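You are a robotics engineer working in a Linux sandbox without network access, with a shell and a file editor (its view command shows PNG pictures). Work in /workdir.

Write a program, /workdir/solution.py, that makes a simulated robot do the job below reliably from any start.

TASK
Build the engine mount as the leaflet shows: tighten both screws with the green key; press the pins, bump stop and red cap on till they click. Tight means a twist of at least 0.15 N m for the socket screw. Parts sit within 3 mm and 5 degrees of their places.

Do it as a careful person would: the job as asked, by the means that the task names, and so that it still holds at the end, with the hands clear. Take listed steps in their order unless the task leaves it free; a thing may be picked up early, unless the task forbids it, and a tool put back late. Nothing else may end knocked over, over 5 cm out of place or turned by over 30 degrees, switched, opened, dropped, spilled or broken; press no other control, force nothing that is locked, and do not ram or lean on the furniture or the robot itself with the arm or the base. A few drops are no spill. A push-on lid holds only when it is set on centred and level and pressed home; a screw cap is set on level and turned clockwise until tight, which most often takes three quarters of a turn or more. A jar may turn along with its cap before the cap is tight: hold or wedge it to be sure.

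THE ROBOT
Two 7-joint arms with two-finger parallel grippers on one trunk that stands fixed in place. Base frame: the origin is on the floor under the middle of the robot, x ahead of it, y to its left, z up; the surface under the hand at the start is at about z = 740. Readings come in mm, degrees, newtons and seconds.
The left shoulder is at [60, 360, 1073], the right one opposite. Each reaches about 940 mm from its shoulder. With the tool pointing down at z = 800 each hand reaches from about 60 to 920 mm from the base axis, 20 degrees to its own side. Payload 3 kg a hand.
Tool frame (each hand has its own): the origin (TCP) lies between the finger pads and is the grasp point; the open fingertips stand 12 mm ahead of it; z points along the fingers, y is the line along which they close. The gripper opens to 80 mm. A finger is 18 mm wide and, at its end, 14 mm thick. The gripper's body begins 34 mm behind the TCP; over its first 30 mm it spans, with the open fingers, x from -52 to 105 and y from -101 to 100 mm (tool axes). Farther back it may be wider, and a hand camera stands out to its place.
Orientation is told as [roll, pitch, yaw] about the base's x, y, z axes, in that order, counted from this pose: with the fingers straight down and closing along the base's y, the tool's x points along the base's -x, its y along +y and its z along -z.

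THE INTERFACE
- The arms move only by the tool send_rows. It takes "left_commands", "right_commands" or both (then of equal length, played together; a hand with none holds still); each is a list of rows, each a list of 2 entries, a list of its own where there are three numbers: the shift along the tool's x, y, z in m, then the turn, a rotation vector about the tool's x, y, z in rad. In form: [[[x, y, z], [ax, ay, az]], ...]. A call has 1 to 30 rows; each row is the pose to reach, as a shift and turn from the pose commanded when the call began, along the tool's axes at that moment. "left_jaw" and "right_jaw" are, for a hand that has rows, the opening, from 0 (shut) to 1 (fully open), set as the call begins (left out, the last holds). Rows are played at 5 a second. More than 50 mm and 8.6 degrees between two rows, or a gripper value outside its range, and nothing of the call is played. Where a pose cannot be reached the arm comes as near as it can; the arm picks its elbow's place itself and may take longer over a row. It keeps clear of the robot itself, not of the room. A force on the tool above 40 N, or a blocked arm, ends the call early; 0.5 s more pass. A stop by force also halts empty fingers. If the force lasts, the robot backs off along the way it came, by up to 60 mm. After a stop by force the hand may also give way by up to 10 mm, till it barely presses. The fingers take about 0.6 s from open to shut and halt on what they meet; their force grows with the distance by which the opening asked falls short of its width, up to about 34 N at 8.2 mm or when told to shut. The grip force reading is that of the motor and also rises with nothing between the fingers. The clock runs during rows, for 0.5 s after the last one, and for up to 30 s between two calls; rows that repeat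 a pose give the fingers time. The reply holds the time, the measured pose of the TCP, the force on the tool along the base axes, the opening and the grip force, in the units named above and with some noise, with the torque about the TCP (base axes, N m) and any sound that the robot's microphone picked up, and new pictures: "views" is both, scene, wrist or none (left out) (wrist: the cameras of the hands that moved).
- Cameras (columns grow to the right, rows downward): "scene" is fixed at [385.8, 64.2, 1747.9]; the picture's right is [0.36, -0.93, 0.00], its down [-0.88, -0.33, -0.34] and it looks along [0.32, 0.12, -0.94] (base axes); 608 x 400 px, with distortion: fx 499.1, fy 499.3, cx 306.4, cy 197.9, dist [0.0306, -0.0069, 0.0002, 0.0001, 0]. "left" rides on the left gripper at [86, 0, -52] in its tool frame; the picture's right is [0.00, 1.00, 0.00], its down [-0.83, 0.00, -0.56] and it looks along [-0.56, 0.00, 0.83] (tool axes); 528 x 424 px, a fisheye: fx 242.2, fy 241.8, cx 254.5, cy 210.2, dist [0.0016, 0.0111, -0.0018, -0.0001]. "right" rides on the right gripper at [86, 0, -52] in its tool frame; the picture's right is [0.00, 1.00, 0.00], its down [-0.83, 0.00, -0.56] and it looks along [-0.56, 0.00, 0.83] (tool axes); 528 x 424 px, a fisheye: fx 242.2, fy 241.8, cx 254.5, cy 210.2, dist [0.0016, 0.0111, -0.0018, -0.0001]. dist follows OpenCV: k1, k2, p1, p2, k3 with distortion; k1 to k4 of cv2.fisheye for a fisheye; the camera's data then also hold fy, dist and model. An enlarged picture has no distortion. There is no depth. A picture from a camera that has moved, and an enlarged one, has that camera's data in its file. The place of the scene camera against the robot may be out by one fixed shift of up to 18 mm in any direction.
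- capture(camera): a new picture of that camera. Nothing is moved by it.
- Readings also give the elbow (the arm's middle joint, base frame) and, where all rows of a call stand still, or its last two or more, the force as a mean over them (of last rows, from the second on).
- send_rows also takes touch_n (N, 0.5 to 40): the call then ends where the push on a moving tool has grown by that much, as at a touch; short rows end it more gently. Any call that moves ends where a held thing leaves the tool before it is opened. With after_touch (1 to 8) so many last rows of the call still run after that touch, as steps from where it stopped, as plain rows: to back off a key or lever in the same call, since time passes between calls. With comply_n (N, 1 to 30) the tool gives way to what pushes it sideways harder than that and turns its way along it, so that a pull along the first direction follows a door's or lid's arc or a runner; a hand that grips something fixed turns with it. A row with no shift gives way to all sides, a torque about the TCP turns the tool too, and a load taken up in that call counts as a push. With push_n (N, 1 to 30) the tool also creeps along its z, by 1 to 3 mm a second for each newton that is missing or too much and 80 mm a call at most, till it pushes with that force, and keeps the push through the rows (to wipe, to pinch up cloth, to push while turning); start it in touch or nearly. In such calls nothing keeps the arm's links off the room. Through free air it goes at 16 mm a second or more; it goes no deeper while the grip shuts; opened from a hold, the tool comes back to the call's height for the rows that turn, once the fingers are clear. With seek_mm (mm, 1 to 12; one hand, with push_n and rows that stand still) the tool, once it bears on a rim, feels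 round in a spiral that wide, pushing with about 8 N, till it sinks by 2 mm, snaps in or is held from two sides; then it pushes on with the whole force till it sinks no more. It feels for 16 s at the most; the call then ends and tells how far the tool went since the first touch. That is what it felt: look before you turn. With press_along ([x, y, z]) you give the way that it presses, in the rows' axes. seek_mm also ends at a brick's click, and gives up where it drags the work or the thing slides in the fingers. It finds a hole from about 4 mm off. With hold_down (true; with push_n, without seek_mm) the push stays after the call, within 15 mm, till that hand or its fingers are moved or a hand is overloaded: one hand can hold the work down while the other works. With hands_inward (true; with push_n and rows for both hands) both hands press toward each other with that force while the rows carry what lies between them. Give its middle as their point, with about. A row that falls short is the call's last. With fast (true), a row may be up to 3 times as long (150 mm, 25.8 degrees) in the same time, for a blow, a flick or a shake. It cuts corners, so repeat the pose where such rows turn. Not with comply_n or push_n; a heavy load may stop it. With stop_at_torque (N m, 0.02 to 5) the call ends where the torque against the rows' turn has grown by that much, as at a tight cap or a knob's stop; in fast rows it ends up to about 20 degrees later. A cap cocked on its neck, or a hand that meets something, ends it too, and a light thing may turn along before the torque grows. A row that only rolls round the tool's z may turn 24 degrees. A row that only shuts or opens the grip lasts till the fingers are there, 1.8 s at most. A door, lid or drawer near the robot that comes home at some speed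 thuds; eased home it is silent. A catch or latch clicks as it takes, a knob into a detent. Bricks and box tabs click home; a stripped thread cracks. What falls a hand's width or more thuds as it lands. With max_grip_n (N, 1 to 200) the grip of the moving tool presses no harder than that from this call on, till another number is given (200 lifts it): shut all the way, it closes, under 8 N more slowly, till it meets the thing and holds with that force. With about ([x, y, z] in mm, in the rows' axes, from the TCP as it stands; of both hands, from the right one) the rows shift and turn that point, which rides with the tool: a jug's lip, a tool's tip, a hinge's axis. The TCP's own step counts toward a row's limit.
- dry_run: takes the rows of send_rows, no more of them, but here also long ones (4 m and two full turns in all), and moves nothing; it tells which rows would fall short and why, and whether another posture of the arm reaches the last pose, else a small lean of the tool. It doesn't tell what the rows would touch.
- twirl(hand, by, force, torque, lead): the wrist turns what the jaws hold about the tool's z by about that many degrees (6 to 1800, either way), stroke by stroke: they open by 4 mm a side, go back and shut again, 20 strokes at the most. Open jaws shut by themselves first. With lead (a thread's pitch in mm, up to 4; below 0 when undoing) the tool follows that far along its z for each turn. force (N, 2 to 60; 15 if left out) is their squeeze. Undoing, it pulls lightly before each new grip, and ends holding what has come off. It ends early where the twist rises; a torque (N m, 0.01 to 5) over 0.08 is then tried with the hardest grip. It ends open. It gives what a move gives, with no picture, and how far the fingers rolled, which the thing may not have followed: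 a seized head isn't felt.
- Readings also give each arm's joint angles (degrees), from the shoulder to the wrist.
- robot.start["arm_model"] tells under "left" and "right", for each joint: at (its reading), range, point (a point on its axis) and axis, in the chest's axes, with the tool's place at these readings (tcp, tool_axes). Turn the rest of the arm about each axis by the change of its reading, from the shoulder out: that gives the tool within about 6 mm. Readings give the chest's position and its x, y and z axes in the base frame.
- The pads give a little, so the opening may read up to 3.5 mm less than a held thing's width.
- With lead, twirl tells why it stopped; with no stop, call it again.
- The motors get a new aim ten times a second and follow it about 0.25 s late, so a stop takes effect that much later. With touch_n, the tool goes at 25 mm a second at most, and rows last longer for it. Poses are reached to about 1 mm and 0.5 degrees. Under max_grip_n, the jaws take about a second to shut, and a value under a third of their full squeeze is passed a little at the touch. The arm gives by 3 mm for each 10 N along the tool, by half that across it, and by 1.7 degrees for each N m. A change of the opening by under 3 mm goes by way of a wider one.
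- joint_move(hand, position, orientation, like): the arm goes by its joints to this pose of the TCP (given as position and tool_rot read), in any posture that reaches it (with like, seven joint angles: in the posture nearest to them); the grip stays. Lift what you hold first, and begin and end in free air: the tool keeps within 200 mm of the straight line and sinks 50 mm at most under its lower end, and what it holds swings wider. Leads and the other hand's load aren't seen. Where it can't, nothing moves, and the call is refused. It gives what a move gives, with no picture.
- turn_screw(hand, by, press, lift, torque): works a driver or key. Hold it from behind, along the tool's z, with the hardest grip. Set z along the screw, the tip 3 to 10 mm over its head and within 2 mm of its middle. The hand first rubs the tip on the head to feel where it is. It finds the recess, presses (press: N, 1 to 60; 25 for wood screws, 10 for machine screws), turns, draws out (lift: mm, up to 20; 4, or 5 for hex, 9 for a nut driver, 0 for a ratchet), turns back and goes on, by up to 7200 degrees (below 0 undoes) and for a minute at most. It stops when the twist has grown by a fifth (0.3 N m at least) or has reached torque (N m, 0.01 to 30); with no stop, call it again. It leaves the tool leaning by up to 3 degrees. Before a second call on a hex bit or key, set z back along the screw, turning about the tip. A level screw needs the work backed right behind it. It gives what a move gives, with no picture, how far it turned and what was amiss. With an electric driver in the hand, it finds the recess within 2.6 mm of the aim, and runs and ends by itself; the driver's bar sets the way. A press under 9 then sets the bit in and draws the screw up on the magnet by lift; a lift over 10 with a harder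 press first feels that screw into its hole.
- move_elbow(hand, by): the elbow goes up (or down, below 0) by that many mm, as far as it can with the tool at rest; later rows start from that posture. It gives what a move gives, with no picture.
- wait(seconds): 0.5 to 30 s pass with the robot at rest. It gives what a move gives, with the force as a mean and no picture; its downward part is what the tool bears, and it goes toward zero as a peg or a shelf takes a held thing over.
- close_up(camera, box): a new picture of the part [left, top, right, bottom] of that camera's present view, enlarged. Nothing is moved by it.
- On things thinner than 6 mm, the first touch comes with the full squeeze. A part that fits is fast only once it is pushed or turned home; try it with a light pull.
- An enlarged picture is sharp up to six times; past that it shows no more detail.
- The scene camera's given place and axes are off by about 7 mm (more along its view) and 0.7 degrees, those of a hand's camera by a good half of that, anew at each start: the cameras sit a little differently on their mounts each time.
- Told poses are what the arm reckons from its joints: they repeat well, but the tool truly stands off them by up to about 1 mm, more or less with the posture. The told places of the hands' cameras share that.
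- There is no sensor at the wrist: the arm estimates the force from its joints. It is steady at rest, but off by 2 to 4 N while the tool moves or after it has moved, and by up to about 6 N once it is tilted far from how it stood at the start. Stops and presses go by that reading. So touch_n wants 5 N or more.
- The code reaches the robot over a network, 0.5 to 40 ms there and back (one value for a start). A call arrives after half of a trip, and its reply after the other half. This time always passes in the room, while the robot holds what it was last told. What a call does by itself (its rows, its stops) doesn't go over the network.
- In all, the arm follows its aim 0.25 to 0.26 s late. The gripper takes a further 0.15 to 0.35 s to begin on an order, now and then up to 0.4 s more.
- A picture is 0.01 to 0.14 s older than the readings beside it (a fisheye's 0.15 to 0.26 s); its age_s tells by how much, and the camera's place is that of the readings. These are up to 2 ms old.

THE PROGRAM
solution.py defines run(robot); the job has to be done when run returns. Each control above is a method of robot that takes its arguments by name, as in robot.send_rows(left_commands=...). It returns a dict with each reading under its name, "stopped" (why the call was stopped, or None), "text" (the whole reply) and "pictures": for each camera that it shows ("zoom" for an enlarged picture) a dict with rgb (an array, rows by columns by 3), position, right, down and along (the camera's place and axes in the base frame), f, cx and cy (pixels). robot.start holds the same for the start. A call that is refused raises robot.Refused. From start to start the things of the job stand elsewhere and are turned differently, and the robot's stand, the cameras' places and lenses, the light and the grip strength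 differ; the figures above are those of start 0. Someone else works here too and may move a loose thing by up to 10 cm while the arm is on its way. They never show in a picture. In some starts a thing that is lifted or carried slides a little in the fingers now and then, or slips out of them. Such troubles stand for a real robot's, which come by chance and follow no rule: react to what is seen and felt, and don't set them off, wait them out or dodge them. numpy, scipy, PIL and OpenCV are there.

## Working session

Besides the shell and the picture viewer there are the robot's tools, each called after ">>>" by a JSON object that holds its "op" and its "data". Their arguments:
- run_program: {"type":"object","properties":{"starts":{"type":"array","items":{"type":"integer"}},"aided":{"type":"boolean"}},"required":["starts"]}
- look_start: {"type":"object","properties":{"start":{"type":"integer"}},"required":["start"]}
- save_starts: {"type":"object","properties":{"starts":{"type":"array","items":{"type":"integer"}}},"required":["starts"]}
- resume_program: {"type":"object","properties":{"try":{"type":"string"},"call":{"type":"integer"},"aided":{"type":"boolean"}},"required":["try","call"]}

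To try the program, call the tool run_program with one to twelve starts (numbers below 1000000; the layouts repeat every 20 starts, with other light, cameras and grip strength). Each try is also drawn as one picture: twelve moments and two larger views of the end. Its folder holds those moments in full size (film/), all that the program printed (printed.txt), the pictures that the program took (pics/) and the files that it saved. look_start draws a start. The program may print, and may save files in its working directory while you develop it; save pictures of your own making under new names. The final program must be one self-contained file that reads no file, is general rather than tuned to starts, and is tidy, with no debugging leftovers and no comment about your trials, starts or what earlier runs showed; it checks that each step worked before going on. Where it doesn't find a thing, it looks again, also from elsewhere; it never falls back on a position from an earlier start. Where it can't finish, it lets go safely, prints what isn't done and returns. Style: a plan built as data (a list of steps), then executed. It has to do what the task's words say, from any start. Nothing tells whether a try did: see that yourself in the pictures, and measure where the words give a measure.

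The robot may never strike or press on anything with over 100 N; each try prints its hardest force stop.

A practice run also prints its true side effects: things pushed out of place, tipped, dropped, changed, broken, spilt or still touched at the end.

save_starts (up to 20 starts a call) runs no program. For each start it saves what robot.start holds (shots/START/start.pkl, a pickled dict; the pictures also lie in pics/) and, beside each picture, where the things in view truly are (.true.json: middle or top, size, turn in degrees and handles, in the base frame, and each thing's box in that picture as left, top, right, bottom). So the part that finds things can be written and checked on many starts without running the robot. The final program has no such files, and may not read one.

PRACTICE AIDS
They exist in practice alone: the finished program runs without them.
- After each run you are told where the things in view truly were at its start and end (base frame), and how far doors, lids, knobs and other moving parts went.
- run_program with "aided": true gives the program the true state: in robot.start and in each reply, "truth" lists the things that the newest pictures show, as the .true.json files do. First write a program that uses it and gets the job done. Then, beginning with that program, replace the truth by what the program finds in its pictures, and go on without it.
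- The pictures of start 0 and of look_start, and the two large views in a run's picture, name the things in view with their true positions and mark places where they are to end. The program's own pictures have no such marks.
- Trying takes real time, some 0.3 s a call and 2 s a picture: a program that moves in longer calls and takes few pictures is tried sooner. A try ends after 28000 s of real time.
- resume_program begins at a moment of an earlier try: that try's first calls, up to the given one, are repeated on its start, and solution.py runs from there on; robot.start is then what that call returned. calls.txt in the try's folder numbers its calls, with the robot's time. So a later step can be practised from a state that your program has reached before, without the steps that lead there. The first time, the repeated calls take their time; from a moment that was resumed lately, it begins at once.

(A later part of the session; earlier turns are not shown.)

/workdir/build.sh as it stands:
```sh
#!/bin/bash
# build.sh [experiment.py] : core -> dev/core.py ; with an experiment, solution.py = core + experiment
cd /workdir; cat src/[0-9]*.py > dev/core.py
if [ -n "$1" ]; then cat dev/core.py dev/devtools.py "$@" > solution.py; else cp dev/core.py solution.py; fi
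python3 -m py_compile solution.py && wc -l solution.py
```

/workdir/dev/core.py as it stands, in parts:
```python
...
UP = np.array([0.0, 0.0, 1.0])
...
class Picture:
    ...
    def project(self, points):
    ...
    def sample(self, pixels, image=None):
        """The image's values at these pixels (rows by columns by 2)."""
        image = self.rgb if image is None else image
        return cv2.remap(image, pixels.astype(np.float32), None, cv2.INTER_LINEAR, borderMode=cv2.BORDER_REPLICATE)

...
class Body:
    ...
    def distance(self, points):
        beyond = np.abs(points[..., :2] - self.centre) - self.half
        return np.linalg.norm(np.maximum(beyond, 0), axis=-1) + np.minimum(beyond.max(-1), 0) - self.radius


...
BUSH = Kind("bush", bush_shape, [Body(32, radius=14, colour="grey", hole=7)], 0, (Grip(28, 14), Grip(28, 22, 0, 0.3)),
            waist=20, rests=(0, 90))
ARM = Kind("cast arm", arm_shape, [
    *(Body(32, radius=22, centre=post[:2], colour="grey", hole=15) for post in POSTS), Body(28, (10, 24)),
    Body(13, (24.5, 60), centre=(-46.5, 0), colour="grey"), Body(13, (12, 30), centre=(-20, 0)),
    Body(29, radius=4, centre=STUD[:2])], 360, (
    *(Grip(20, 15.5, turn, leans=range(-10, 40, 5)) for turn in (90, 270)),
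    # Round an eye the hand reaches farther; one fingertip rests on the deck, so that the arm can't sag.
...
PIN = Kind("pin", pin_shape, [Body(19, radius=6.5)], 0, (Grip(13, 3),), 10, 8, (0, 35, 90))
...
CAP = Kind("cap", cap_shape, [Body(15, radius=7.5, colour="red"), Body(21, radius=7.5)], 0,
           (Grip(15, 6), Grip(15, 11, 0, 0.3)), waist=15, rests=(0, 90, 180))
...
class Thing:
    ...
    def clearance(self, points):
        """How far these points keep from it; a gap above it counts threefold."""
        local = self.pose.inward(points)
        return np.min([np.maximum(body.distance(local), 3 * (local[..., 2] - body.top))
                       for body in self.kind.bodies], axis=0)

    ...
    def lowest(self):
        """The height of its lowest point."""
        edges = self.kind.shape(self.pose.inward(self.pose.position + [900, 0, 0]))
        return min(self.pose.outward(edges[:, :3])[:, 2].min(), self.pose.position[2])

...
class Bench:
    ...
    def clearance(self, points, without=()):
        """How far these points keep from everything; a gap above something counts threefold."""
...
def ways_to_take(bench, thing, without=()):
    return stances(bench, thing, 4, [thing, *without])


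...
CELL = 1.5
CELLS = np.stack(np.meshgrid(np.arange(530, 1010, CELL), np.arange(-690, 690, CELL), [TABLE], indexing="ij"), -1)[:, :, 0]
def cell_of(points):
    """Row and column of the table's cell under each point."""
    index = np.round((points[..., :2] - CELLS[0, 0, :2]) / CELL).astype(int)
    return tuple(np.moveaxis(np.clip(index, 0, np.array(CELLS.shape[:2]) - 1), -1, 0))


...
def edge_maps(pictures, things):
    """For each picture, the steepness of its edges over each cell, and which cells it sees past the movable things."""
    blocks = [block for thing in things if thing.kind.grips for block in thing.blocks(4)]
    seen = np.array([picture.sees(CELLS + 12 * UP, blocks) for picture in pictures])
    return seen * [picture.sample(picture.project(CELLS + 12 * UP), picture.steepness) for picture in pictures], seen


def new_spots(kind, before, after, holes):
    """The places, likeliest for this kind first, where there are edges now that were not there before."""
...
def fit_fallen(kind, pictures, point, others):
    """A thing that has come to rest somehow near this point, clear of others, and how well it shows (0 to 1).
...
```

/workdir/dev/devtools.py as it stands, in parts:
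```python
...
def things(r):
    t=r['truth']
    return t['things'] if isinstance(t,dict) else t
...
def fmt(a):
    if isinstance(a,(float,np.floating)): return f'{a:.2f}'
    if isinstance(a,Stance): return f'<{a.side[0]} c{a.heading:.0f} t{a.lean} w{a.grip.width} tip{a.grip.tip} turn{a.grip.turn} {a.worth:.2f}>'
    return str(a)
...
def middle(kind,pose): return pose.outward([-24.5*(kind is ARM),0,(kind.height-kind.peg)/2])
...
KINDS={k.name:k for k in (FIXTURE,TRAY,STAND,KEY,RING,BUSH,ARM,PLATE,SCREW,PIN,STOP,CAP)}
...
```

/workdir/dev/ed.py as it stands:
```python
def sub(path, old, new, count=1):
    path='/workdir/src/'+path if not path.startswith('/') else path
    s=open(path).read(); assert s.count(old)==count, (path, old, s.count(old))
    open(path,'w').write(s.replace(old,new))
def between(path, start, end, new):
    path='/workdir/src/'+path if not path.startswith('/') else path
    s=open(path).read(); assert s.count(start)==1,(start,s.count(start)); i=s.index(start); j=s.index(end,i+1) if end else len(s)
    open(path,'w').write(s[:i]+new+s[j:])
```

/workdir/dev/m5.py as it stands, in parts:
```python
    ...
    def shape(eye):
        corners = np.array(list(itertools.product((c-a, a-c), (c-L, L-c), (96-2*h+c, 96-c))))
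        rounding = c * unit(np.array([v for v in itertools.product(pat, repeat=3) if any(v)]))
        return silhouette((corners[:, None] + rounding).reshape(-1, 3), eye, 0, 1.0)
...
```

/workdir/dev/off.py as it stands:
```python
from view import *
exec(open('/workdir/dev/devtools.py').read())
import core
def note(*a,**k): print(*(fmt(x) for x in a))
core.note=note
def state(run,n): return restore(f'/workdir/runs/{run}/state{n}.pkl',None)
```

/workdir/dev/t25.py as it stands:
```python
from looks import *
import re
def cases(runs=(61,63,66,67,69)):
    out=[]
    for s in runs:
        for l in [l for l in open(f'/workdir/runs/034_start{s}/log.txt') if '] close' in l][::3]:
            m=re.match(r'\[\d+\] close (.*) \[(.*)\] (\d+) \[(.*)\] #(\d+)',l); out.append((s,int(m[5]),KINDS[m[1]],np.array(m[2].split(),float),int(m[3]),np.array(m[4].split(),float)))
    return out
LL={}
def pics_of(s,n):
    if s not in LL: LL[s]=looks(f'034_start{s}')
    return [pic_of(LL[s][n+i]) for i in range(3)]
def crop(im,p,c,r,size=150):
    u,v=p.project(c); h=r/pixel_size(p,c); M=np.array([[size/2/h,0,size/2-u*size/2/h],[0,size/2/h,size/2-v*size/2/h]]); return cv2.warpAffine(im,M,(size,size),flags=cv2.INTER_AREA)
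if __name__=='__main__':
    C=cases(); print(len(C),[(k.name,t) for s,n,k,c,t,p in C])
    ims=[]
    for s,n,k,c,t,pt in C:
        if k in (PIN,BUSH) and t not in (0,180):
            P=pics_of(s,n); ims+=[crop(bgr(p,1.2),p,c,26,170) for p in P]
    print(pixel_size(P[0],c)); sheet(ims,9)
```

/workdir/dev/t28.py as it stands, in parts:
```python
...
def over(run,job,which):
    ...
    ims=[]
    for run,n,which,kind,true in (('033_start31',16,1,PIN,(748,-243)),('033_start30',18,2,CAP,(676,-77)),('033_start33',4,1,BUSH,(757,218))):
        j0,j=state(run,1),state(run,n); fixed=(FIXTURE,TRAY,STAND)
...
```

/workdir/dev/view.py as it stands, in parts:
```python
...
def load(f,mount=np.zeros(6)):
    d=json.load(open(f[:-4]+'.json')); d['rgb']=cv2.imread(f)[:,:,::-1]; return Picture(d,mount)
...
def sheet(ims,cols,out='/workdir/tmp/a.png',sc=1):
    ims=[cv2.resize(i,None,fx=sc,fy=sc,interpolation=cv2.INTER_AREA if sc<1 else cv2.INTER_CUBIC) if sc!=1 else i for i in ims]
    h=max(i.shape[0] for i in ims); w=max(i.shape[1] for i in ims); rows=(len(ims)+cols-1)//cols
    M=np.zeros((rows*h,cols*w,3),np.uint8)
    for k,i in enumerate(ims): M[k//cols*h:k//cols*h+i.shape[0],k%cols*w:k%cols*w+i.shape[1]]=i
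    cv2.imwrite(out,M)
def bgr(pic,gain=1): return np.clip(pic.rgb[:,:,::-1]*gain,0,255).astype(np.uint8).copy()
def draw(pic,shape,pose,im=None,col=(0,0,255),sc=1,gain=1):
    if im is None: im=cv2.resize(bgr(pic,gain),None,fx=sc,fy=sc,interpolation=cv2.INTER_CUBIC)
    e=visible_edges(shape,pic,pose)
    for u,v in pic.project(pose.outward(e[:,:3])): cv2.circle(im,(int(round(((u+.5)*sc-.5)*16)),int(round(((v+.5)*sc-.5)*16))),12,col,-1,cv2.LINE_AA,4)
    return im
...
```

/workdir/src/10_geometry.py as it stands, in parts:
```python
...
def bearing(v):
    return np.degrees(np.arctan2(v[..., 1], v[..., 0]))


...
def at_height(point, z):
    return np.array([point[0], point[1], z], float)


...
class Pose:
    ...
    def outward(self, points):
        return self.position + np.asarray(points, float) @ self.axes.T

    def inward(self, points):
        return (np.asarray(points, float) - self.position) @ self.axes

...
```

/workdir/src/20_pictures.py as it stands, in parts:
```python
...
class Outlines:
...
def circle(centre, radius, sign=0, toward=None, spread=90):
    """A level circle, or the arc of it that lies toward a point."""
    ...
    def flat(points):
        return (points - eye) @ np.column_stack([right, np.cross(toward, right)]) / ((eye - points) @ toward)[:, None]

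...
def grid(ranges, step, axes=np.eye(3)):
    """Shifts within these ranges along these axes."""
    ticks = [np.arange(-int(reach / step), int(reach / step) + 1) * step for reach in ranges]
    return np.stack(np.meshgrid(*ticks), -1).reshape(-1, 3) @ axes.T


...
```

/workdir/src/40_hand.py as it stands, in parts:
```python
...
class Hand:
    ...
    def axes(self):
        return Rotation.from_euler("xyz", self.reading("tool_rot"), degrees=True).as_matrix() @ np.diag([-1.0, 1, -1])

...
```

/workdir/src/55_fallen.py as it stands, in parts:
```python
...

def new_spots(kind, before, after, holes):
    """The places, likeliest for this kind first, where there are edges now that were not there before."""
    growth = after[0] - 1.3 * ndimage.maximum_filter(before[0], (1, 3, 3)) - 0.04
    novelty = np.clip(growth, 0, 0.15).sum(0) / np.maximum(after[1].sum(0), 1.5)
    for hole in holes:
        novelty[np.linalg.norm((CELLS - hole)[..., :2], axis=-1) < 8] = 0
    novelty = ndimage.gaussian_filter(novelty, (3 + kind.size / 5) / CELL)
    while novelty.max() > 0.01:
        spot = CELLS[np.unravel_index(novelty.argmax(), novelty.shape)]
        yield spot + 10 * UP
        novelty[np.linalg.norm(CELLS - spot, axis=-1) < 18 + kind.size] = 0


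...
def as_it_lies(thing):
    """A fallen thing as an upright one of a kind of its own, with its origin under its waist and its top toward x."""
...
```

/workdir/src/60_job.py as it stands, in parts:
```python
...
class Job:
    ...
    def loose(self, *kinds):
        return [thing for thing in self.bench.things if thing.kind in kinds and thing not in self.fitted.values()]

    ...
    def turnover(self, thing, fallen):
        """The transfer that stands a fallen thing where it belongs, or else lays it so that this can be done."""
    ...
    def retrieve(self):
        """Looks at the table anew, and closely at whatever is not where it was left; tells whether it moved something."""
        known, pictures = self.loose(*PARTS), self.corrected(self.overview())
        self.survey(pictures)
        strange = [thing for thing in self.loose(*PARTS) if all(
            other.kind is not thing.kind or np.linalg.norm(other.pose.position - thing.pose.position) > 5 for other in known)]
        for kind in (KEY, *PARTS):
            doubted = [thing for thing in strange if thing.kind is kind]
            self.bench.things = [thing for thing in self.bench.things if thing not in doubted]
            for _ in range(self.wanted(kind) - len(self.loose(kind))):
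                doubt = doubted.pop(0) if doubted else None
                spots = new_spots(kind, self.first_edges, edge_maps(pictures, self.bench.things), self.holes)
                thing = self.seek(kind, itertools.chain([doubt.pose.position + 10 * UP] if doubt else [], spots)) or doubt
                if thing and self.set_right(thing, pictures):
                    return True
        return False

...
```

```bash
cd /workdir && cat dev/looks.py dev/view.py | head -70; cat > dev/t29.py <<'E'
from t25 import *
import time,multiprocessing as mp
def work(a):
    s,n,kn,c,tilt,pt=a; kind=KINDS[kn]; pics=pics_of(s,n); t=time.time()
    j=state(f'034_start{s}',1)
    others=[j.fixture,j.tray,j.stand]+[o for o in j.bench.things if o.kind is kind and np.linalg.norm(middle(kind,o.pose)-c)>3 and kind.peg]
    th,sc=fit_fallen(kind,pics,pt,others)
    if th is None: return f"{s} {n} {kind.name} tilt {tilt} NONE",[crop(bgr(p,1.2),p,c,kind.size+18,150) for p in pics],None
    pose=th.pose; err=middle(kind,pose)-c
    txt=f"{s} {n} {kind.name} tilt {tilt} got {pose.tilt:.0f} err {np.round(err,1)} score {sc:.2f} low {th.lowest():.0f} t {time.time()-t:.0f} {'BAD'*int(np.linalg.norm(err)>3.5)}"
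    return txt,[crop(draw(p,kind.shape,pose,gain=1.2),p,c,kind.size+18,150) for p in pics],(s,n,kn,flat(pose),sc,c,tilt)
if __name__=='__main__':
    jobs=[(s,n,k.name,c,t,p) for s,n,k,c,t,p in cases() if any(a in k.name for a in sys.argv[1:])]
    with mp.Pool(2) as P: R=P.map(work,jobs,1)
    for t,_,_ in R: print(t)
    bad=[r for r in R if 'BAD' in r[0] or 'NONE' in r[0]]
    sheet([i for r in (bad or R[:6]) for i in r[1]],9)
    pickle.dump([r[2] for r in R],open('/workdir/tmp/fits.pkl','wb'))
E
./build.sh >/dev/null; cd dev; time OMP_NUM_THREADS=1 timeout 560 python3 t29.py pin cap bush screw 2>&1 | tail -50
```

```text
from off import *
def looks(run):
    f=open(f'/workdir/runs/{run}/looks.pkl','rb'); out={}
    fs=sorted(glob.glob(f'/workdir/runs/{run}/pics/*_zoom.png'),key=lambda s:int(s.split('/')[-1].split('_')[0]))
    while True:
        try: r=pickle.load(f)
        except EOFError: break
        r['file']=fs[r['pic']] if r['pic']<len(fs) else None; out[r['n']]=r
    return out
def pic_of(r):
    p=Picture(dict(r['data'],rgb=cv2.imread(r['file'])[:,:,::-1]),np.zeros(6),[(Pose(*b[0]),b[1],b[2]) for b in r['blocks']],r['tint']); p.position,p.axes=r['cam']; return p
def shown(r,gain=1.3,edges=True):
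    p=pic_of(r); im=bgr(p,gain)
    if edges:
        for u,v in p.project(r['edges']): cv2.circle(im,(int(u*16),int(v*16)),14,(0,0,255),-1,cv2.LINE_AA,4)
    cv2.putText(im,f"{r['n']} {r['tag']}",(4,20),0,.7,(255,255,0),2); return im
if __name__=='__main__':
    L=looks(sys.argv[1]); ns=[int(n) for n in sys.argv[4:]]
    sheet([shown(L[n]) for n in ns],int(sys.argv[2]),sc=float(sys.argv[3]))
import sys; sys.path.insert(0,'/workdir/dev')
from core import *
import pickle, json, glob
np.set_printoptions(precision=2,suppress=True,linewidth=200)
def load(f,mount=np.zeros(6)):
    d=json.load(open(f[:-4]+'.json')); d['rgb']=cv2.imread(f)[:,:,::-1]; return Picture(d,mount)
def top(pic,c,half,z,step,grid=10,gain=1):
    c=np.array(c,float)[:2]; half=np.array(half)*np.ones(2)
    x,y=np.meshgrid(np.arange(c[0]-half[0],c[0]+half[0],step),np.arange(c[1]-half[1],c[1]+half[1],step),indexing='ij'); px=pic.project(np.stack([x,y,0*x+z],-1)); im,ok=pic.sample(px),pic.covers(px); im=np.clip(im*ok[...,None]*gain,0,255).astype(np.uint8)[:,:,::-1].copy()
    if grid:
        for a in np.arange(-(half[0]//grid)*grid,half[0],grid):
            for b in np.arange(-(half[1]//grid)*grid,half[1],grid):
                cv2.circle(im,(int(round((b+half[1])/step)),int(round((a+half[0])/step))),1 if (a or b) else 3,(0,0,255),-1)
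    return im
def sheet(ims,cols,out='/workdir/tmp/a.png',sc=1):
    ims=[cv2.resize(i,None,fx=sc,fy=sc,interpolation=cv2.INTER_AREA if sc<1 else cv2.INTER_CUBIC) if sc!=1 else i for i in ims]
    h=max(i.shape[0] for i in ims); w=max(i.shape[1] for i in ims); rows=(len(ims)+cols-1)//cols
    M=np.zeros((rows*h,cols*w,3),np.uint8)
    for k,i in enumerate(ims): M[k//cols*h:k//cols*h+i.shape[0],k%cols*w:k%cols*w+i.shape[1]]=i
    cv2.imwrite(out,M)
def bgr(pic,gain=1): return np.clip(pic.rgb[:,:,::-1]*gain,0,255).astype(np.uint8).copy()
def draw(pic,shape,pose,im=None,col=(0,0,255),sc=1,gain=1):
    if im is None: im=cv2.resize(bgr(pic,gain),None,fx=sc,fy=sc,interpolation=cv2.INTER_CUBIC)
    e=visible_edges(shape,pic,pose)
    for u,v in pic.project(pose.outward(e[:,:3])): cv2.circle(im,(int(round(((u+.5)*sc-.5)*16)),int(round(((v+.5)*sc-.5)*16))),12,col,-1,cv2.LINE_AA,4)
    return im
def pfit(make,x0,pics,reach=1.0,show=None):
    """fit free parameters of an edge model make(x,eye) in world coordinates"""
    x=np.array(x0,float); I=Pose(np.zeros(3))
    for sh in (1,1,.6,.4,.3,.3):
        M=[]
        for p in pics:
            e=make(x,p.position); n=len(e); ok=p.sees(e[:,:3])
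            w=max(sh*reach/pixel_size(p,e[0,:3]),1.5)
            f,nr,cl=nearest_edges(p,I,e,w); M.append((p,f,nr,cl*ok/w,x.copy()))
        def res(y):
            return np.concatenate([dot(f-p.project(make(y,p.position)[:,:3]),nr)*cl*2 for p,f,nr,cl,_ in M]+[(y-x0)*.02])
        r=least_squares(res,x,loss='cauchy',f_scale=.5); x=r.x
    return x
def circ(c,r,sign=0,n=60):
    a=np.arange(n)*2*np.pi/n; z=0*a
    return np.column_stack([c[0]+r*np.cos(a),c[1]+r*np.sin(a),c[2]+z,-np.sin(a),np.cos(a),z,z+sign])
def seg(a,b,sign=0,n=30):
    a,b=np.array(a,float),np.array(b,float); s=np.linspace(.05,.95,n)[:,None]
    return np.column_stack([a+(b-a)*s,np.tile([*unit(b-a),sign],(n,1))])
61 4 pin tilt 90 got 90 err [-0.5 -0.5 -1.1] score 0.73 low 755 t 11 
61 9 cap tilt 0 got 2 err [ 0.4 -0.  -0.3] score 0.92 low 755 t 7 
61 14 bush tilt 90 got 90 err [-0.1 -0.3  0. ] score 0.73 low 740 t 6 
61 26 screw tilt 74 got 71 err [-0.5 -0.2 -1.4] score 0.83 low 754 t 7 
63 4 pin tilt 90 got 90 err [ 0.5  0.  -1.3] score 0.76 low 739 t 11 
63 9 cap tilt 90 got 88 err [ 0.4  0.7 -1.4] score 0.88 low 739 t 7 
63 14 bush tilt 90 got 0 err [29.  -3.7  1.8] score 0.85 low 740 t 7 BAD
63 25 pin tilt 90 got 90 err [ 0.2 -0.3 -1.1] score 0.74 low 739 t 10 
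63 30 screw tilt 0 got 0 err [ 0.4 -0.6 -1.1] score 0.67 low 739 t 7 
63 35 bush tilt 90 got 90 err [-0.6  0.1  0.3] score 0.84 low 740 t 7 
66 4 pin tilt 90 got 90 err [ 0.1 -0.3  0. ] score 0.72 low 740 t 11 
66 9 cap tilt 0 got 1 err [-0.1 -0.2 -0.4] score 0.91 low 739 t 6 
66 14 bush tilt 0 got 1 err [ 0.1 -0.3 -0.6] score 0.88 low 739 t 5 
66 25 pin tilt 90 got 89 err [ 0.5  0.  -1.2] score 0.72 low 755 t 10 
66 30 screw tilt 0 got 1 err [ 0.6 -0.6 -0.7] score 0.74 low 739 t 9 
66 35 bush tilt 90 got 90 err [ 0.5  0.4 -0.9] score 0.76 low 739 t 7 
67 4 pin tilt 90 got 90 err [-0.2 -0.4 -1.1] score 0.70 low 739 t 10 
67 9 cap tilt 180 got 178 err [-0.4  0.1 -0.4] score 0.86 low 739 t 6 
67 14 bush tilt 180 got 1 err [ 0.1 -0.3 -0.8] score 0.86 low 739 t 7 
67 25 pin tilt 90 got 89 err [-0.5 -0.  -1. ] score 0.73 low 755 t 10 
67 30 screw tilt 0 got 3 err [-0.7 -0.8 -0.7] score 0.78 low 739 t 8 
67 35 bush tilt 90 got 90 err [-0.4 -0.2 -0.4] score 0.81 low 739 t 6 
69 4 pin tilt 90 got 90 err [-0.3  0.4 -1.2] score 0.70 low 739 t 12 
69 9 cap tilt 180 got 178 err [-0.6 -0.6 -0.8] score 0.88 low 739 t 7 
69 14 bush tilt 0 got 0 err [-0.5  0.5 -0.5] score 0.86 low 739 t 7 
69 25 pin tilt 90 got 89 err [-0.   0.2 -0.9] score 0.77 low 740 t 10 
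69 30 screw tilt 0 got 0 err [ 0.2 -0.3 -0.8] score 0.77 low 751 t 7 
69 35 bush tilt 90 got 90 err [-0.7  0.2 -1. ] score 0.82 low 739 t 7 
real	1m55.964s
user	3m42.235s
sys	0m2.447s
```

```bash
cd /workdir/dev; time OMP_NUM_THREADS=1 timeout 560 python3 t29.py stop ring key plate arm 2>&1 | tail -50
```

```text
61 33 bump stop tilt 90 got 90 err [-0.3 -0.2 -0.6] score 0.92 low 739 t 12 
61 44 ring tilt 0 got 0 err [-0.2 -0.6 -0.1] score 0.95 low 740 t 2 
61 48 key tilt 90 got 90 err [-0.1 -3.1 -2.9] score 0.82 low 737 t 9 BAD
61 53 plate tilt 0 got 3 err [ 0.1 -0.7 -0.6] score 0.91 low 738 t 6 
61 58 cast arm tilt 19 got 19 err [-0.1 -0.5 -0.9] score 0.78 low 752 t 12 
63 46 bump stop tilt 90 got 89 err [ 0.2  0.3 -1. ] score 0.85 low 739 t 15 
63 57 ring tilt 33 got 34 err [-0.4 -0.1  0.6] score 0.73 low 760 t 2 
63 63 plate tilt 22 got 18 err [ 0.6  0.8 -1. ] score 0.75 low 737 t 6 
63 68 cast arm tilt 11 got 11 err [ 0.6 -0.8 -1.2] score 0.85 low 749 t 13 
66 46 bump stop tilt 117 got 117 err [-0.1  0.2 -0.9] score 0.92 low 739 t 13 
66 57 ring tilt 180 got 0 err [-0.5 -0.2 -0.3] score 0.93 low 740 t 2 
66 63 plate tilt 10 got 10 err [ 0.2 -0.2 -1.3] score 0.90 low 739 t 5 
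66 68 cast arm tilt 5 got 6 err [ 0.4 -0.5 -1.6] score 0.85 low 741 t 12 
67 46 bump stop tilt 45 got 45 err [-0.3  0.  -0.1] score 0.89 low 740 t 14 
67 57 ring tilt 138 got 43 err [-0.7 -0.3 -0.6] score 0.75 low 739 t 2 
67 61 key tilt 90 got 89 err [-1.1  0.2 -1.4] score 0.82 low 741 t 10 
67 66 plate tilt 0 got 3 err [-0.8  0.5 -0.7] score 0.88 low 738 t 6 
69 46 bump stop tilt 180 got 179 err [-0.6  0.3  0.3] score 0.89 low 740 t 14 
69 57 ring tilt 0 got 1 err [-0.   0.4 -0.2] score 0.94 low 740 t 2 
69 63 plate tilt 0 got 1 err [ 0.   0.2 -0.6] score 0.91 low 738 t 5 
69 68 cast arm tilt 7 got 7 err [-0.2 -1.  -1.5] score 0.86 low 747 t 12 
real	1m29.524s
user	2m51.379s
sys	0m1.237s
```

```bash
cd /workdir/dev; cat > t30.py <<'E'
from looks import *
from t28 import over
import core
for run,n,which,kind,true in (('033_start31',16,1,PIN,(748,-243)),('033_start30',18,2,CAP,(676,-77)),('033_start33',4,1,BUSH,(757,218))):
    j0,j=state(run,1),state(run,n)
    key=[j.key] if j.key not in j.bench.things else []
    A=core.edge_maps(over(run,j0,0),j0.bench.things)
    known=[t for t in j.bench.things if t.kind is not kind or t in j.fitted.values()]+key
    B=core.edge_maps(over(run,j,which),known)
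    holes=[t.pose.position for t in j0.bench.things if t.kind.peg]
    growth = B[0] - 1.3 * ndimage.maximum_filter(A[0], (1, 3, 3)) - 0.04
    nov = ndimage.gaussian_filter(np.clip(growth, 0, 0.15).sum(0) / np.maximum(B[1].sum(0), 1.5),(3 + kind.size / 5) / CELL)
    print(run,[f"{nov[cell_of(s)]*1000:.0f}@{s[:2].round()}{'*'*int(np.linalg.norm(s[:2]-true)<20)}" for s in itertools.islice(new_spots(kind,A,B,holes),7)])
E
python3 t30.py; ls ../runs/034_start61/*.pkl; grep -c . ../runs/034_start61/log.txt
```

```text
033_start31 ['105@[ 748. -248.]*', '94@[743. -48.]', '88@[743. -16.]', '86@[743.  15.]', '58@[744.  46.]', '43@[998. -98.]', '40@[746. -80.]']
033_start30 ['123@[674. -76.]*', '98@[ 743. -129.]', '79@[743. -82.]', '67@[ 743. -162.]', '58@[ 778. -282.]', '44@[ 778. -338.]', '36@[744. -50.]']
033_start33 ['110@[752. 210.]*', '29@[754. 250.]', '21@[869. 596.]', '19@[815. 572.]', '18@[672. 507.]', '15@[778. 555.]', '15@[ 785. -189.]']
../runs/034_start61/looks.pkl
../runs/034_start61/state1.pkl
../runs/034_start61/state_22.pkl
../runs/034_start61/state_41.pkl
96
```

```bash
cd /workdir/dev; cat > t30.py <<'E'
from looks import *
from t28 import over
import core
ims=[]
for run,n,which,kind,true in (('033_start31',16,1,PIN,(748,-243)),('033_start30',18,2,CAP,(676,-77))):
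    j0,j=state(run,1),state(run,n)
    key=[j.key] if j.key not in j.bench.things else []
    A=core.edge_maps(over(run,j0,0),j0.bench.things)
    known=[t for t in j.bench.things if t.kind is not kind or t in j.fitted.values()]+key
    print([(t.kind.name,t.pose.position.round()) for t in known])
    P=over(run,j,which); B=core.edge_maps(P,known)
    growth = B[0] - 1.3 * ndimage.maximum_filter(A[0], (1, 3, 3)) - 0.04
    nov = np.clip(growth, 0, 0.15).sum(0) / np.maximum(B[1].sum(0), 1.5)
    sl=(slice(60,300),slice(220,560))
    ims.append(cv2.cvtColor(np.clip(nov*2000,0,255).astype(np.uint8)[sl][::-1,::-1],cv2.COLOR_GRAY2BGR))
    ims.append((P[5].sample(P[5].project(CELLS+12*UP))*(0.5+0.7*B[1][5][...,None])).clip(0,255).astype(np.uint8)[sl][::-1,::-1,::-1])
sheet(ims,2,sc=1.6)
E
python3 t30.py
```

```text
[('fixture', array([817., -11., 740.])), ('tray', array([ 737., -236.,  740.])), ('key stand', array([ 857., -231.,  740.])), ('key', array([ 857., -231.,  744.])), ('ring', array([818.,  35., 760.])), ('ring', array([817., -55., 760.])), ('bush', array([818.,  35., 770.])), ('bush', array([817., -56., 770.])), ('cast arm', array([818., -10., 770.])), ('ring', array([817.,  35., 802.])), ('ring', array([817., -55., 802.])), ('plate', array([818., -11., 812.])), ('screw', array([817.,  34., 817.])), ('screw', array([817., -57., 818.])), ('cap', array([854., 165., 740.])), ('bump stop', array([ 762., -191.,  756.])), ('pin', array([765.,  37., 783.]))]
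[('fixture', array([ 817., -110.,  740.])), ('tray', array([ 737., -334.,  740.])), ('key stand', array([ 858., -330.,  740.])), ('key', array([ 858., -330.,  744.])), ('ring', array([818., -65., 760.])), ('ring', array([ 817., -155.,  760.])), ('bush', array([818., -65., 770.])), ('bush', array([ 818., -155.,  770.])), ('cast arm', array([ 818., -110.,  770.])), ('plate', array([ 818., -110.,  812.])), ('ring', array([ 818., -155.,  802.])), ('ring', array([818., -66., 802.])), ('bump stop', array([764., -93., 783.])), ('screw', array([817., -65., 818.])), ('screw', array([ 817., -155.,  818.])), ('pin', array([ 764., -157.,  783.])), ('pin', array([764., -62., 783.]))]
```

View /workdir/tmp/a.png

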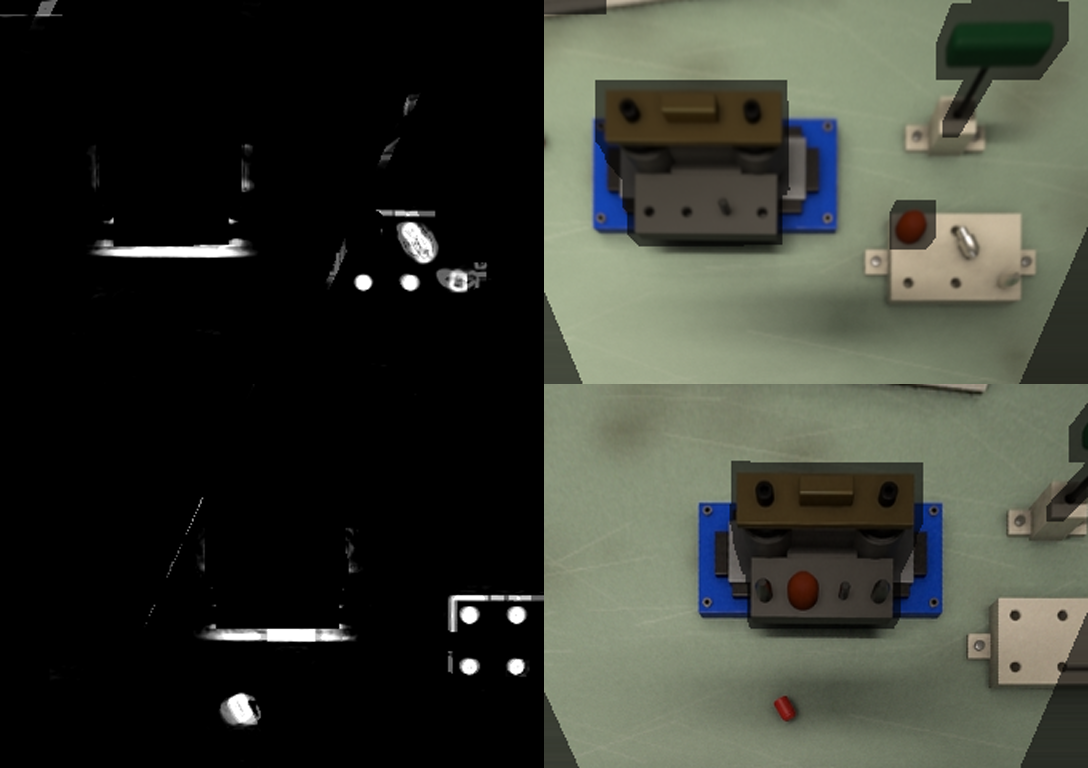

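```bash
cd /workdir/dev; cat > t31.py <<'E'
from looks import *
from t28 import over
from t25 import crop
j=state('033_start31',16); P=over('033_start31',j,1); arm=j.fitted['cast arm']
ims=[]
for p in (P[2],P[5]):
    im=draw(p,ARM.shape,arm.pose,gain=2.0); 
    ims.append(crop(im,p,arm.pose.outward([-60,0,0]),80,500)); print(p.position)
sheet(ims,2)
E
python3 t31.py
```

```text
[ 617.51   89.92 1059.37]
[ 608.45  -92.17 1071.03]
```

View /workdir/tmp/a.png

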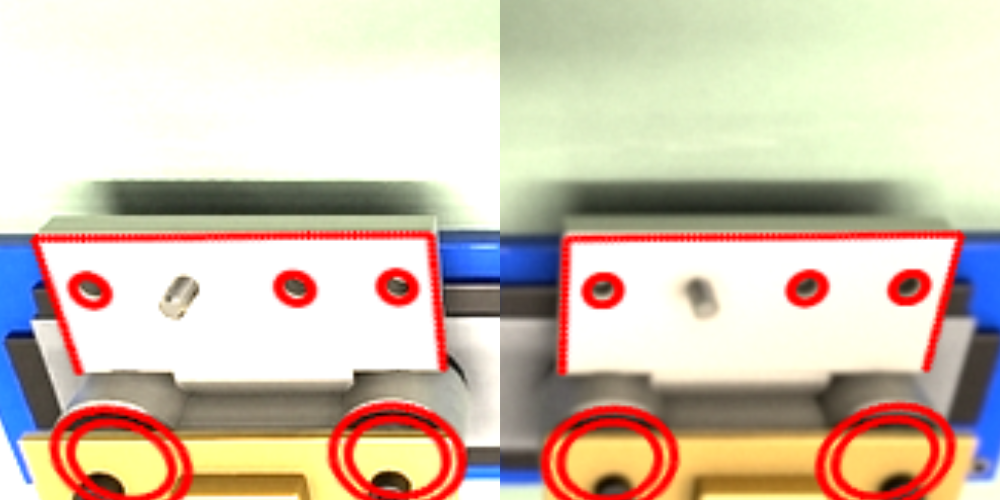

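```bash
cd /workdir && cat > tmp/e.py <<'E'
import sys; sys.path.insert(0,'/workdir/dev')
from ed import *
sub('src/55_fallen.py','''def new_spots(kind, before, after, holes):
    """The places, likeliest for this kind first, where there are edges now that were not there before."""''','''def new_spots(kind, before, after, holes, fitted):
    """The places, likeliest for this kind first, with edges that are new but for emptied holes and fitted parts."""''')
sub('src/55_fallen.py','''    for hole in holes:
        novelty[np.linalg.norm((CELLS - hole)[..., :2], axis=-1) < 8] = 0
''','''    for gap in [np.linalg.norm((CELLS - hole)[..., :2], axis=-1) for hole in holes] + [part.clearance(CELLS) for part in fitted]:
        novelty[gap < 8] = 0
''')
sub('src/60_job.py','''edge_maps(pictures, self.bench.things), self.holes)''','''edge_maps(pictures, self.bench.things), self.holes,
                                  self.fitted.values())''')
E
python3 tmp/e.py; ./build.sh; cd dev; cat > t32.py <<'E'
from t25 import *
import time,multiprocessing as mp
def prep(s,kind,c):
    j=state(f'034_start{s}',1)
    j.holes=[t.pose.position.copy() for t in j.bench.things if t.kind.peg]
    j.bench.things.remove(min(j.loose(kind),key=lambda t:np.linalg.norm(t.pose.position-c)))
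    return j
def work(a):
    s,n,kn,pose,sc,c,tilt=a; kind=KINDS[kn]; j=prep(s,kind,c); th=Thing(kind,Pose(*pose)); t=time.time()
    f=as_it_lies(th); j.bench.things.append(f)
    tr=j.turnover(th,f); picks=ways_to_take(j.bench,f)
    txt=f"{s} {n} {kn} tilt {th.pose.tilt:.0f} to {bearing(th.pose.axes[:,2]):.0f} at {c.round()} picks {len(picks)} w {tr.worth:.2f} "
    if tr.thing: txt+=f"{fmt(tr.pick)} {fmt(tr.place)} short {tr.short} {'direct' if tr.goal.kind is kind else 'DETOUR'}"
    return txt+f' t{time.time()-t:.0f}'
if __name__=='__main__':
    jobs=[f for f in pickle.load(open('/workdir/tmp/fits.pkl','rb')) if f]
    with mp.Pool(2) as P:
        for t in P.imap(work,jobs): print(t)
E
time OMP_NUM_THREADS=1 timeout 560 python3 t32.py; cp ../tmp/fits.pkl ../tmp/fits_b.pkl
```

```text
2143 solution.pyTraceback (most recent call last):
  File "/workdir/tmp/e.py", line 3, in <module>
    sub('src/55_fallen.py','''def new_spots(kind, before, after, holes):
    ~~~^^^^^^^^^^^^^^^^^^^^^^^^^^^^^^^^^^^^^^^^^^^^^^^^^^^^^^^^^^^^^^^^^
        """The places, likeliest for this kind first, where there are edges now that were not there before."""''','''def new_spots(kind, before, after, holes, fitted):
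        ^^^^^^^^^^^^^^^^^^^^^^^^^^^^^^^^^^^^^^^^^^^^^^^^^^^^^^^^^^^^^^^^^^^^^^^^^^^^^^^^^^^^^^^^^^^^^^^^^^^^^^^^^^^^^^^^^^^^^^^^^^^^^^^^^^^^^^^^^^^^^^^^^^^^^^^^^^^^^^^
        """The places, likeliest for this kind first, with edges that are new but for emptied holes and fitted parts."""''')
        ^^^^^^^^^^^^^^^^^^^^^^^^^^^^^^^^^^^^^^^^^^^^^^^^^^^^^^^^^^^^^^^^^^^^^^^^^^^^^^^^^^^^^^^^^^^^^^^^^^^^^^^^^^^^^^^^^^^^
  File "/workdir/dev/ed.py", line 3, in sub
    s=open(path).read(); assert s.count(old)==count, (path, old, s.count(old))
      ~~~~^^^^^^
FileNotFoundError: [Errno 2] No such file or directory: '/workdir/src/src/55_fallen.py'
multiprocessing.pool.RemoteTraceback: 
"""
Traceback (most recent call last):
  File "/workdir/dev/t32.py", line 11, in work
    tr=j.turnover(th,f); picks=ways_to_take(j.bench,f)
  File "/workdir/dev/core.py", line 2011, in turnover
    kind, homes = thing.kind, [Thing(thing.kind, home) for home in self.homes(thing)]
                                                                   ~~~~~~~~~~^^^^^^^
  File "/workdir/dev/core.py", line 2005, in homes
    return [Pose(hole) for hole in self.empty_holes()]
                                   ~~~~~~~~~~~~~~~~^^
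TypeError: 'list' object is not callable
"""

The above exception was the direct cause of the following exception:

Traceback (most recent call last):
  File "/workdir/dev/t32.py", line 18, in <module>
    for t in P.imap(work,jobs): print(t)
             ~~~~~~^^^^^^^^^^^
TypeError: 'list' object is not callable

real	0m0.561s
user	0m0.502s
sys	0m0.081s
```

```bash
cd /workdir/dev; OMP_NUM_THREADS=1 timeout 300 python3 t29.py pin cap bush screw >/dev/null;  cp ../tmp/fits.pkl ../tmp/fits_a.pkl; time OMP_NUM_THREADS=1 timeout 400 python3 t32.py
```

```text
multiprocessing.pool.RemoteTraceback: 
"""
Traceback (most recent call last):
  File "/workdir/dev/t32.py", line 11, in work
    tr=j.turnover(th,f); picks=ways_to_take(j.bench,f)
  File "/workdir/dev/core.py", line 2011, in turnover
    kind, homes = thing.kind, [Thing(thing.kind, home) for home in self.homes(thing)]
                                                                   ~~~~~~~~~~^^^^^^^
  File "/workdir/dev/core.py", line 2005, in homes
    return [Pose(hole) for hole in self.empty_holes()]
                                   ~~~~~~~~~~~~~~~~^^
TypeError: 'list' object is not callable
"""

The above exception was the direct cause of the following exception:

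Traceback (most recent call last):
  File "/workdir/dev/t32.py", line 18, in <module>
    for t in P.imap(work,jobs): print(t)
             ~~~~~~^^^^^^^^^^^
TypeError: 'list' object is not callable

real	0m0.406s
user	0m0.356s
sys	0m0.066s
```

```bash
cd /workdir && sed -i "s#'src/#'#" tmp/e.py && python3 tmp/e.py; ./build.sh; cd dev; sed -i "s/    j.holes=/    del j.empty_holes; j.holes=/; s#pickle.load(open('/workdir/tmp/fits.pkl','rb'))#[x for a in sys.argv[1] for x in pickle.load(open(f'/workdir/tmp/fits_{a}.pkl','rb'))]#" t32.py; time OMP_NUM_THREADS=1 timeout 560 python3 t32.py ab
```

```text
2144 solution.py
61 4 pin tilt 90 to 140 at [ 770. -437.  763.] picks 12 w 0.12 <r c320 t45 w13 tip3 turn180 0.21> <r c240 t-45.000000000000014 w13 tip3 turn180 0.75> short 6 direct t14
61 9 cap tilt 2 to -113 at [ 737. -369.  766.] picks 0 w -1.00  t6
61 14 bush tilt 90 to 155 at [ 716. -116.  754.] picks 0 w -1.00  t9
61 26 screw tilt 71 to 144 at [ 735. -363.  762.] picks 0 w -1.00  t7
63 4 pin tilt 90 to -8 at [ 764. -194.  747.] picks 0 w -1.00  t7
63 9 cap tilt 88 to -110 at [661.  43. 748.] picks 43 w 0.72 <l c70 t10 w15 tip3 turn180 0.90> <l c-25 t10.0 w15 tip3 turn180 0.98> short 0 DETOUR t6
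63 14 bush tilt 0 to -139 at [845. 259. 754.] picks 26 w 0.98 <l c41 t30 w28 tip1 turn180 1.00> <l c40 t29.999999999999996 w28 tip1 turn180 1.00> short 0 direct t14
63 25 pin tilt 90 to -179 at [ 748. -162.  747.] picks 24 w -1.00  t19
63 30 screw tilt 0 to 129 at [ 754. -175.  750.] picks 0 w -1.00  t6
63 35 bush tilt 90 to -159 at [835. 195. 754.] picks 43 w 0.65 <l c201 t-35 w28 tip3 turn0 0.93> <l c270 t54.999999999999986 w28 tip3 turn0 0.98> short 2 direct t5
66 4 pin tilt 90 to -125 at [ 755. -114.  746.] picks 0 w -1.00  t7
66 9 cap tilt 1 to 121 at [ 851. -311.  750.] picks 0 w -1.00  t4
66 14 bush tilt 1 to 146 at [720. -59. 756.] picks 90 w 1.00 <r c146 t10 w28 tip1 turn0 1.00> <r c120 t10.0 w28 tip1 turn0 1.00> short 0 direct t33
66 25 pin tilt 89 to 111 at [ 769. -290.  763.] picks 1 w -1.00  t8
66 30 screw tilt 1 to 48 at [ 754. -132.  750.] picks 32 w 0.86 <r c228 t10 w13 tip1 turn180 0.99> <r c130 t10.0 w13 tip1 turn180 0.98> short 4 direct t3
66 35 bush tilt 90 to -97 at [745. 212. 754.] picks 84 w 0.99 <l c83 t10 w28 tip1 turn180 1.00> <l c-7 t10.0 w28 tip1 turn180 0.99> short 0 DETOUR t14
67 4 pin tilt 90 to -131 at [ 680. -249.  747.] picks 0 w -1.00  t8
67 9 cap tilt 178 to -74 at [724. -60. 750.] picks 16 w -1.00  t65
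67 14 bush tilt 1 to 40 at [647.  16. 756.] picks 54 w 0.45 <l c40 t10 w28 tip3 turn0 0.56> <l c-30 t10.000000000000002 w28 tip3 turn0 1.00> short 0 direct t26
67 25 pin tilt 89 to -126 at [ 751. -332.  763.] picks 14 w -1.00  t15
67 30 screw tilt 3 to 97 at [ 755. -227.  750.] picks 6 w 0.26 <r c97 t25 w13 tip3 turn0 0.36> <r c270 t25.000000000000004 w13 tip3 turn0 0.98> short 2 direct t1
67 35 bush tilt 90 to -153 at [820.  72. 754.] picks 43 w 0.94 <l c27 t50 w28 tip1 turn180 0.99> <l c0 t-40.00000000000002 w28 tip1 turn180 0.99> short 0 direct t2
69 4 pin tilt 90 to -123 at [ 730. -171.  747.] picks 13 w -1.00  t15
69 9 cap tilt 178 to -87 at [678. -32. 750.] picks 38 w -1.00  t61
69 14 bush tilt 0 to -32 at [825. 133. 756.] picks 34 w 0.98 <l c148 t-10 w28 tip1 turn180 1.00> <l c-20 t-10.000000000000004 w28 tip1 turn180 1.00> short 0 direct t4
69 25 pin tilt 89 to -38 at [ 777. -199.  747.] picks 0 w -1.00  t5
69 30 screw tilt 0 to -124 at [ 787. -158.  762.] picks 2 w 0.45 <r c236 t0 w13 tip1 turn0 0.51> <r c140 t-3.1363800445660672e-15 w13 tip1 turn0 0.98> short 4 direct t1
69 35 bush tilt 90 to 167 at [ 765. -196.  754.] picks 5 w 0.59 <r c257 t10 w32 tip1 turn90 0.99> <r c303 t10.0 w32 tip1 turn90 1.00> short 0 DETOUR t9
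61 33 bump stop tilt 90 to -5 at [ 690. -224.  753.] picks 21 w -1.00  t18
61 44 ring tilt 0 to -111 at [772. -14. 745.] picks 10 w 0.77 <r c249 t-10 w40 tip3 turn0 0.99> <r c140 t-10.000000000000002 w40 tip3 turn0 0.99> short 0 direct t2
61 48 key tilt 90 to 104 at [ 807. -341.  749.] picks 0 w -1.00  t4
61 53 plate tilt 3 to 17 at [ 646. -311.  748.] picks 58 w 1.00 <r c101 t10 w14 tip1 turn0 1.00> <r c101 t9.999999999999998 w14 tip1 turn0 1.00> short 0 direct t4
61 58 cast arm tilt 19 to -174 at [ 699. -128.  771.] picks 82 w 1.00 <r c276 t10 w20 tip1 turn180 1.00> <r c96 t10.0 w20 tip1 turn180 1.00> short 0 direct t5
63 46 bump stop tilt 89 to -36 at [ 729. -189.  753.] picks 66 w -1.00  t16
63 57 ring tilt 34 to 129 at [802.   5. 774.] picks 28 w 0.86 <l c129 t-25 w40 tip1 turn0 0.99> <l c20 t8.710074228895767 w40 tip1 turn0 0.98> short 4 direct t9
63 63 plate tilt 18 to 3 at [ 748. -142.  755.] picks 0 w -1.00  t0
63 68 cast arm tilt 11 to 179 at [751. -55. 769.] picks 62 w 0.99 <r c317 t20 w20 tip1 turn0 1.00> <r c77 t11.51868727097279 w20 tip1 turn0 1.00> short 0 direct t2
66 46 bump stop tilt 117 to -20 at [624. -68. 754.] picks 111 w 1.00 <r c340 t-15 w26 tip1 turn0 1.00> <r c201 t12.360079257057716 w26 tip1 turn0 1.00> short 0 DETOUR t3
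66 57 ring tilt 0 to -20 at [836. 155. 745.] picks 24 w 0.77 <l c-20 t10 w40 tip3 turn0 0.96> <l c30 t10.0 w40 tip3 turn0 0.99> short 0 direct t5
66 63 plate tilt 10 to -159 at [ 736. -111.  760.] picks 0 w -1.00  t0
66 68 cast arm tilt 6 to 157 at [693.  95. 761.] picks 92 w 0.99 <r c259 t0 w20 tip1 turn0 1.00> <r c259 t-1.5543122344752192e-15 w20 tip1 turn0 1.00> short 0 direct t4
67 46 bump stop tilt 45 to 178 at [ 826. -290.  753.] picks 3 w 0.17 <r c358 t30 w26 tip1 turn180 0.19> <r c310 t-14.877061827936723 w26 tip1 turn180 0.28> short 2 direct t3
67 57 ring tilt 43 to 23 at [724. -62. 756.] picks 0 w -1.00  t0
67 61 key tilt 89 to 180 at [ 843. -249.  756.] picks 0 w -1.00  t3
67 66 plate tilt 3 to 102 at [ 688. -221.  748.] picks 40 w 1.00 <r c195 t10 w14 tip1 turn0 1.00> <r c195 t10.0 w14 tip1 turn0 1.00> short 0 direct t2
69 46 bump stop tilt 179 to -145 at [ 715. -109.  755.] picks 134 w -1.00  t44
69 57 ring tilt 1 to -19 at [703.  67. 745.] picks 70 w 0.79 <l c161 t10 w40 tip3 turn180 0.99> <l c70 t9.999999999999998 w40 tip3 turn180 0.99> short 0 direct t13
69 63 plate tilt 1 to 73 at [ 659. -177.  748.] picks 72 w 1.00 <r c210 t10 w14 tip1 turn0 1.00> <r c210 t10.000000000000002 w14 tip1 turn0 1.00> short 0 direct t2
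69 68 cast arm tilt 7 to 129 at [697. -39. 764.] picks 82 w 1.00 <r c302 t15 w20 tip1 turn180 1.00> <r c122 t7.717048457726258 w20 tip1 turn180 1.00> short 0 direct t3
real	4m31.490s
user	8m31.973s
sys	0m0.307s
```

```bash
cd /workdir/dev; cat > t33.py <<'E'
from t32 import *
F={(f[0],f[1]):f for a in 'ab' for f in pickle.load(open(f'/workdir/tmp/fits_{a}.pkl','rb')) if f}
if __name__=='__main__':
  ims=[]
  for a in sys.argv[1:]:
    s,n=map(int,a.split('/')); _,_,kn,pose,sc,c,tilt=F[s,n]; kind=KINDS[kn]; j=prep(s,kind,c); th=Thing(kind,Pose(*pose))
    g=grid([90,90,0],.75).reshape(241,241,3).transpose(1,0,2)[::-1,::-1]+at_height(c,740)
    H=np.max([np.where(b.distance(t.pose.inward(g))<0,b.top+t.pose.position[2]-740,0) for t in j.bench.things for b in t.kind.bodies]+[j.bench.clutter[cell_of(g)]],axis=0)
    im=cv2.applyColorMap(np.clip(H*4,0,255).astype(np.uint8),cv2.COLORMAP_OCEAN)
    e=th.pose.outward(kind.shape(th.pose.inward(c+[1,0,900]))[:,:3])
    for p in e: cv2.circle(im,(int(120-(p[1]-c[1])/.75),int(120-(p[0]-c[0])/.75)),1,(0,0,255),-1)
    cv2.putText(im,f'{a} {kn}',(2,14),0,.5,(0,255,255),1); ims.append(im)
  sheet(ims,5)
E
python3 t33.py 61/9 61/14 61/26 63/4 63/25 63/30 66/4 66/9 66/25 67/4 67/25 69/4 69/25 61/33 61/48 63/46 63/63 66/63 67/57 67/61
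```

```text
(no output)
```

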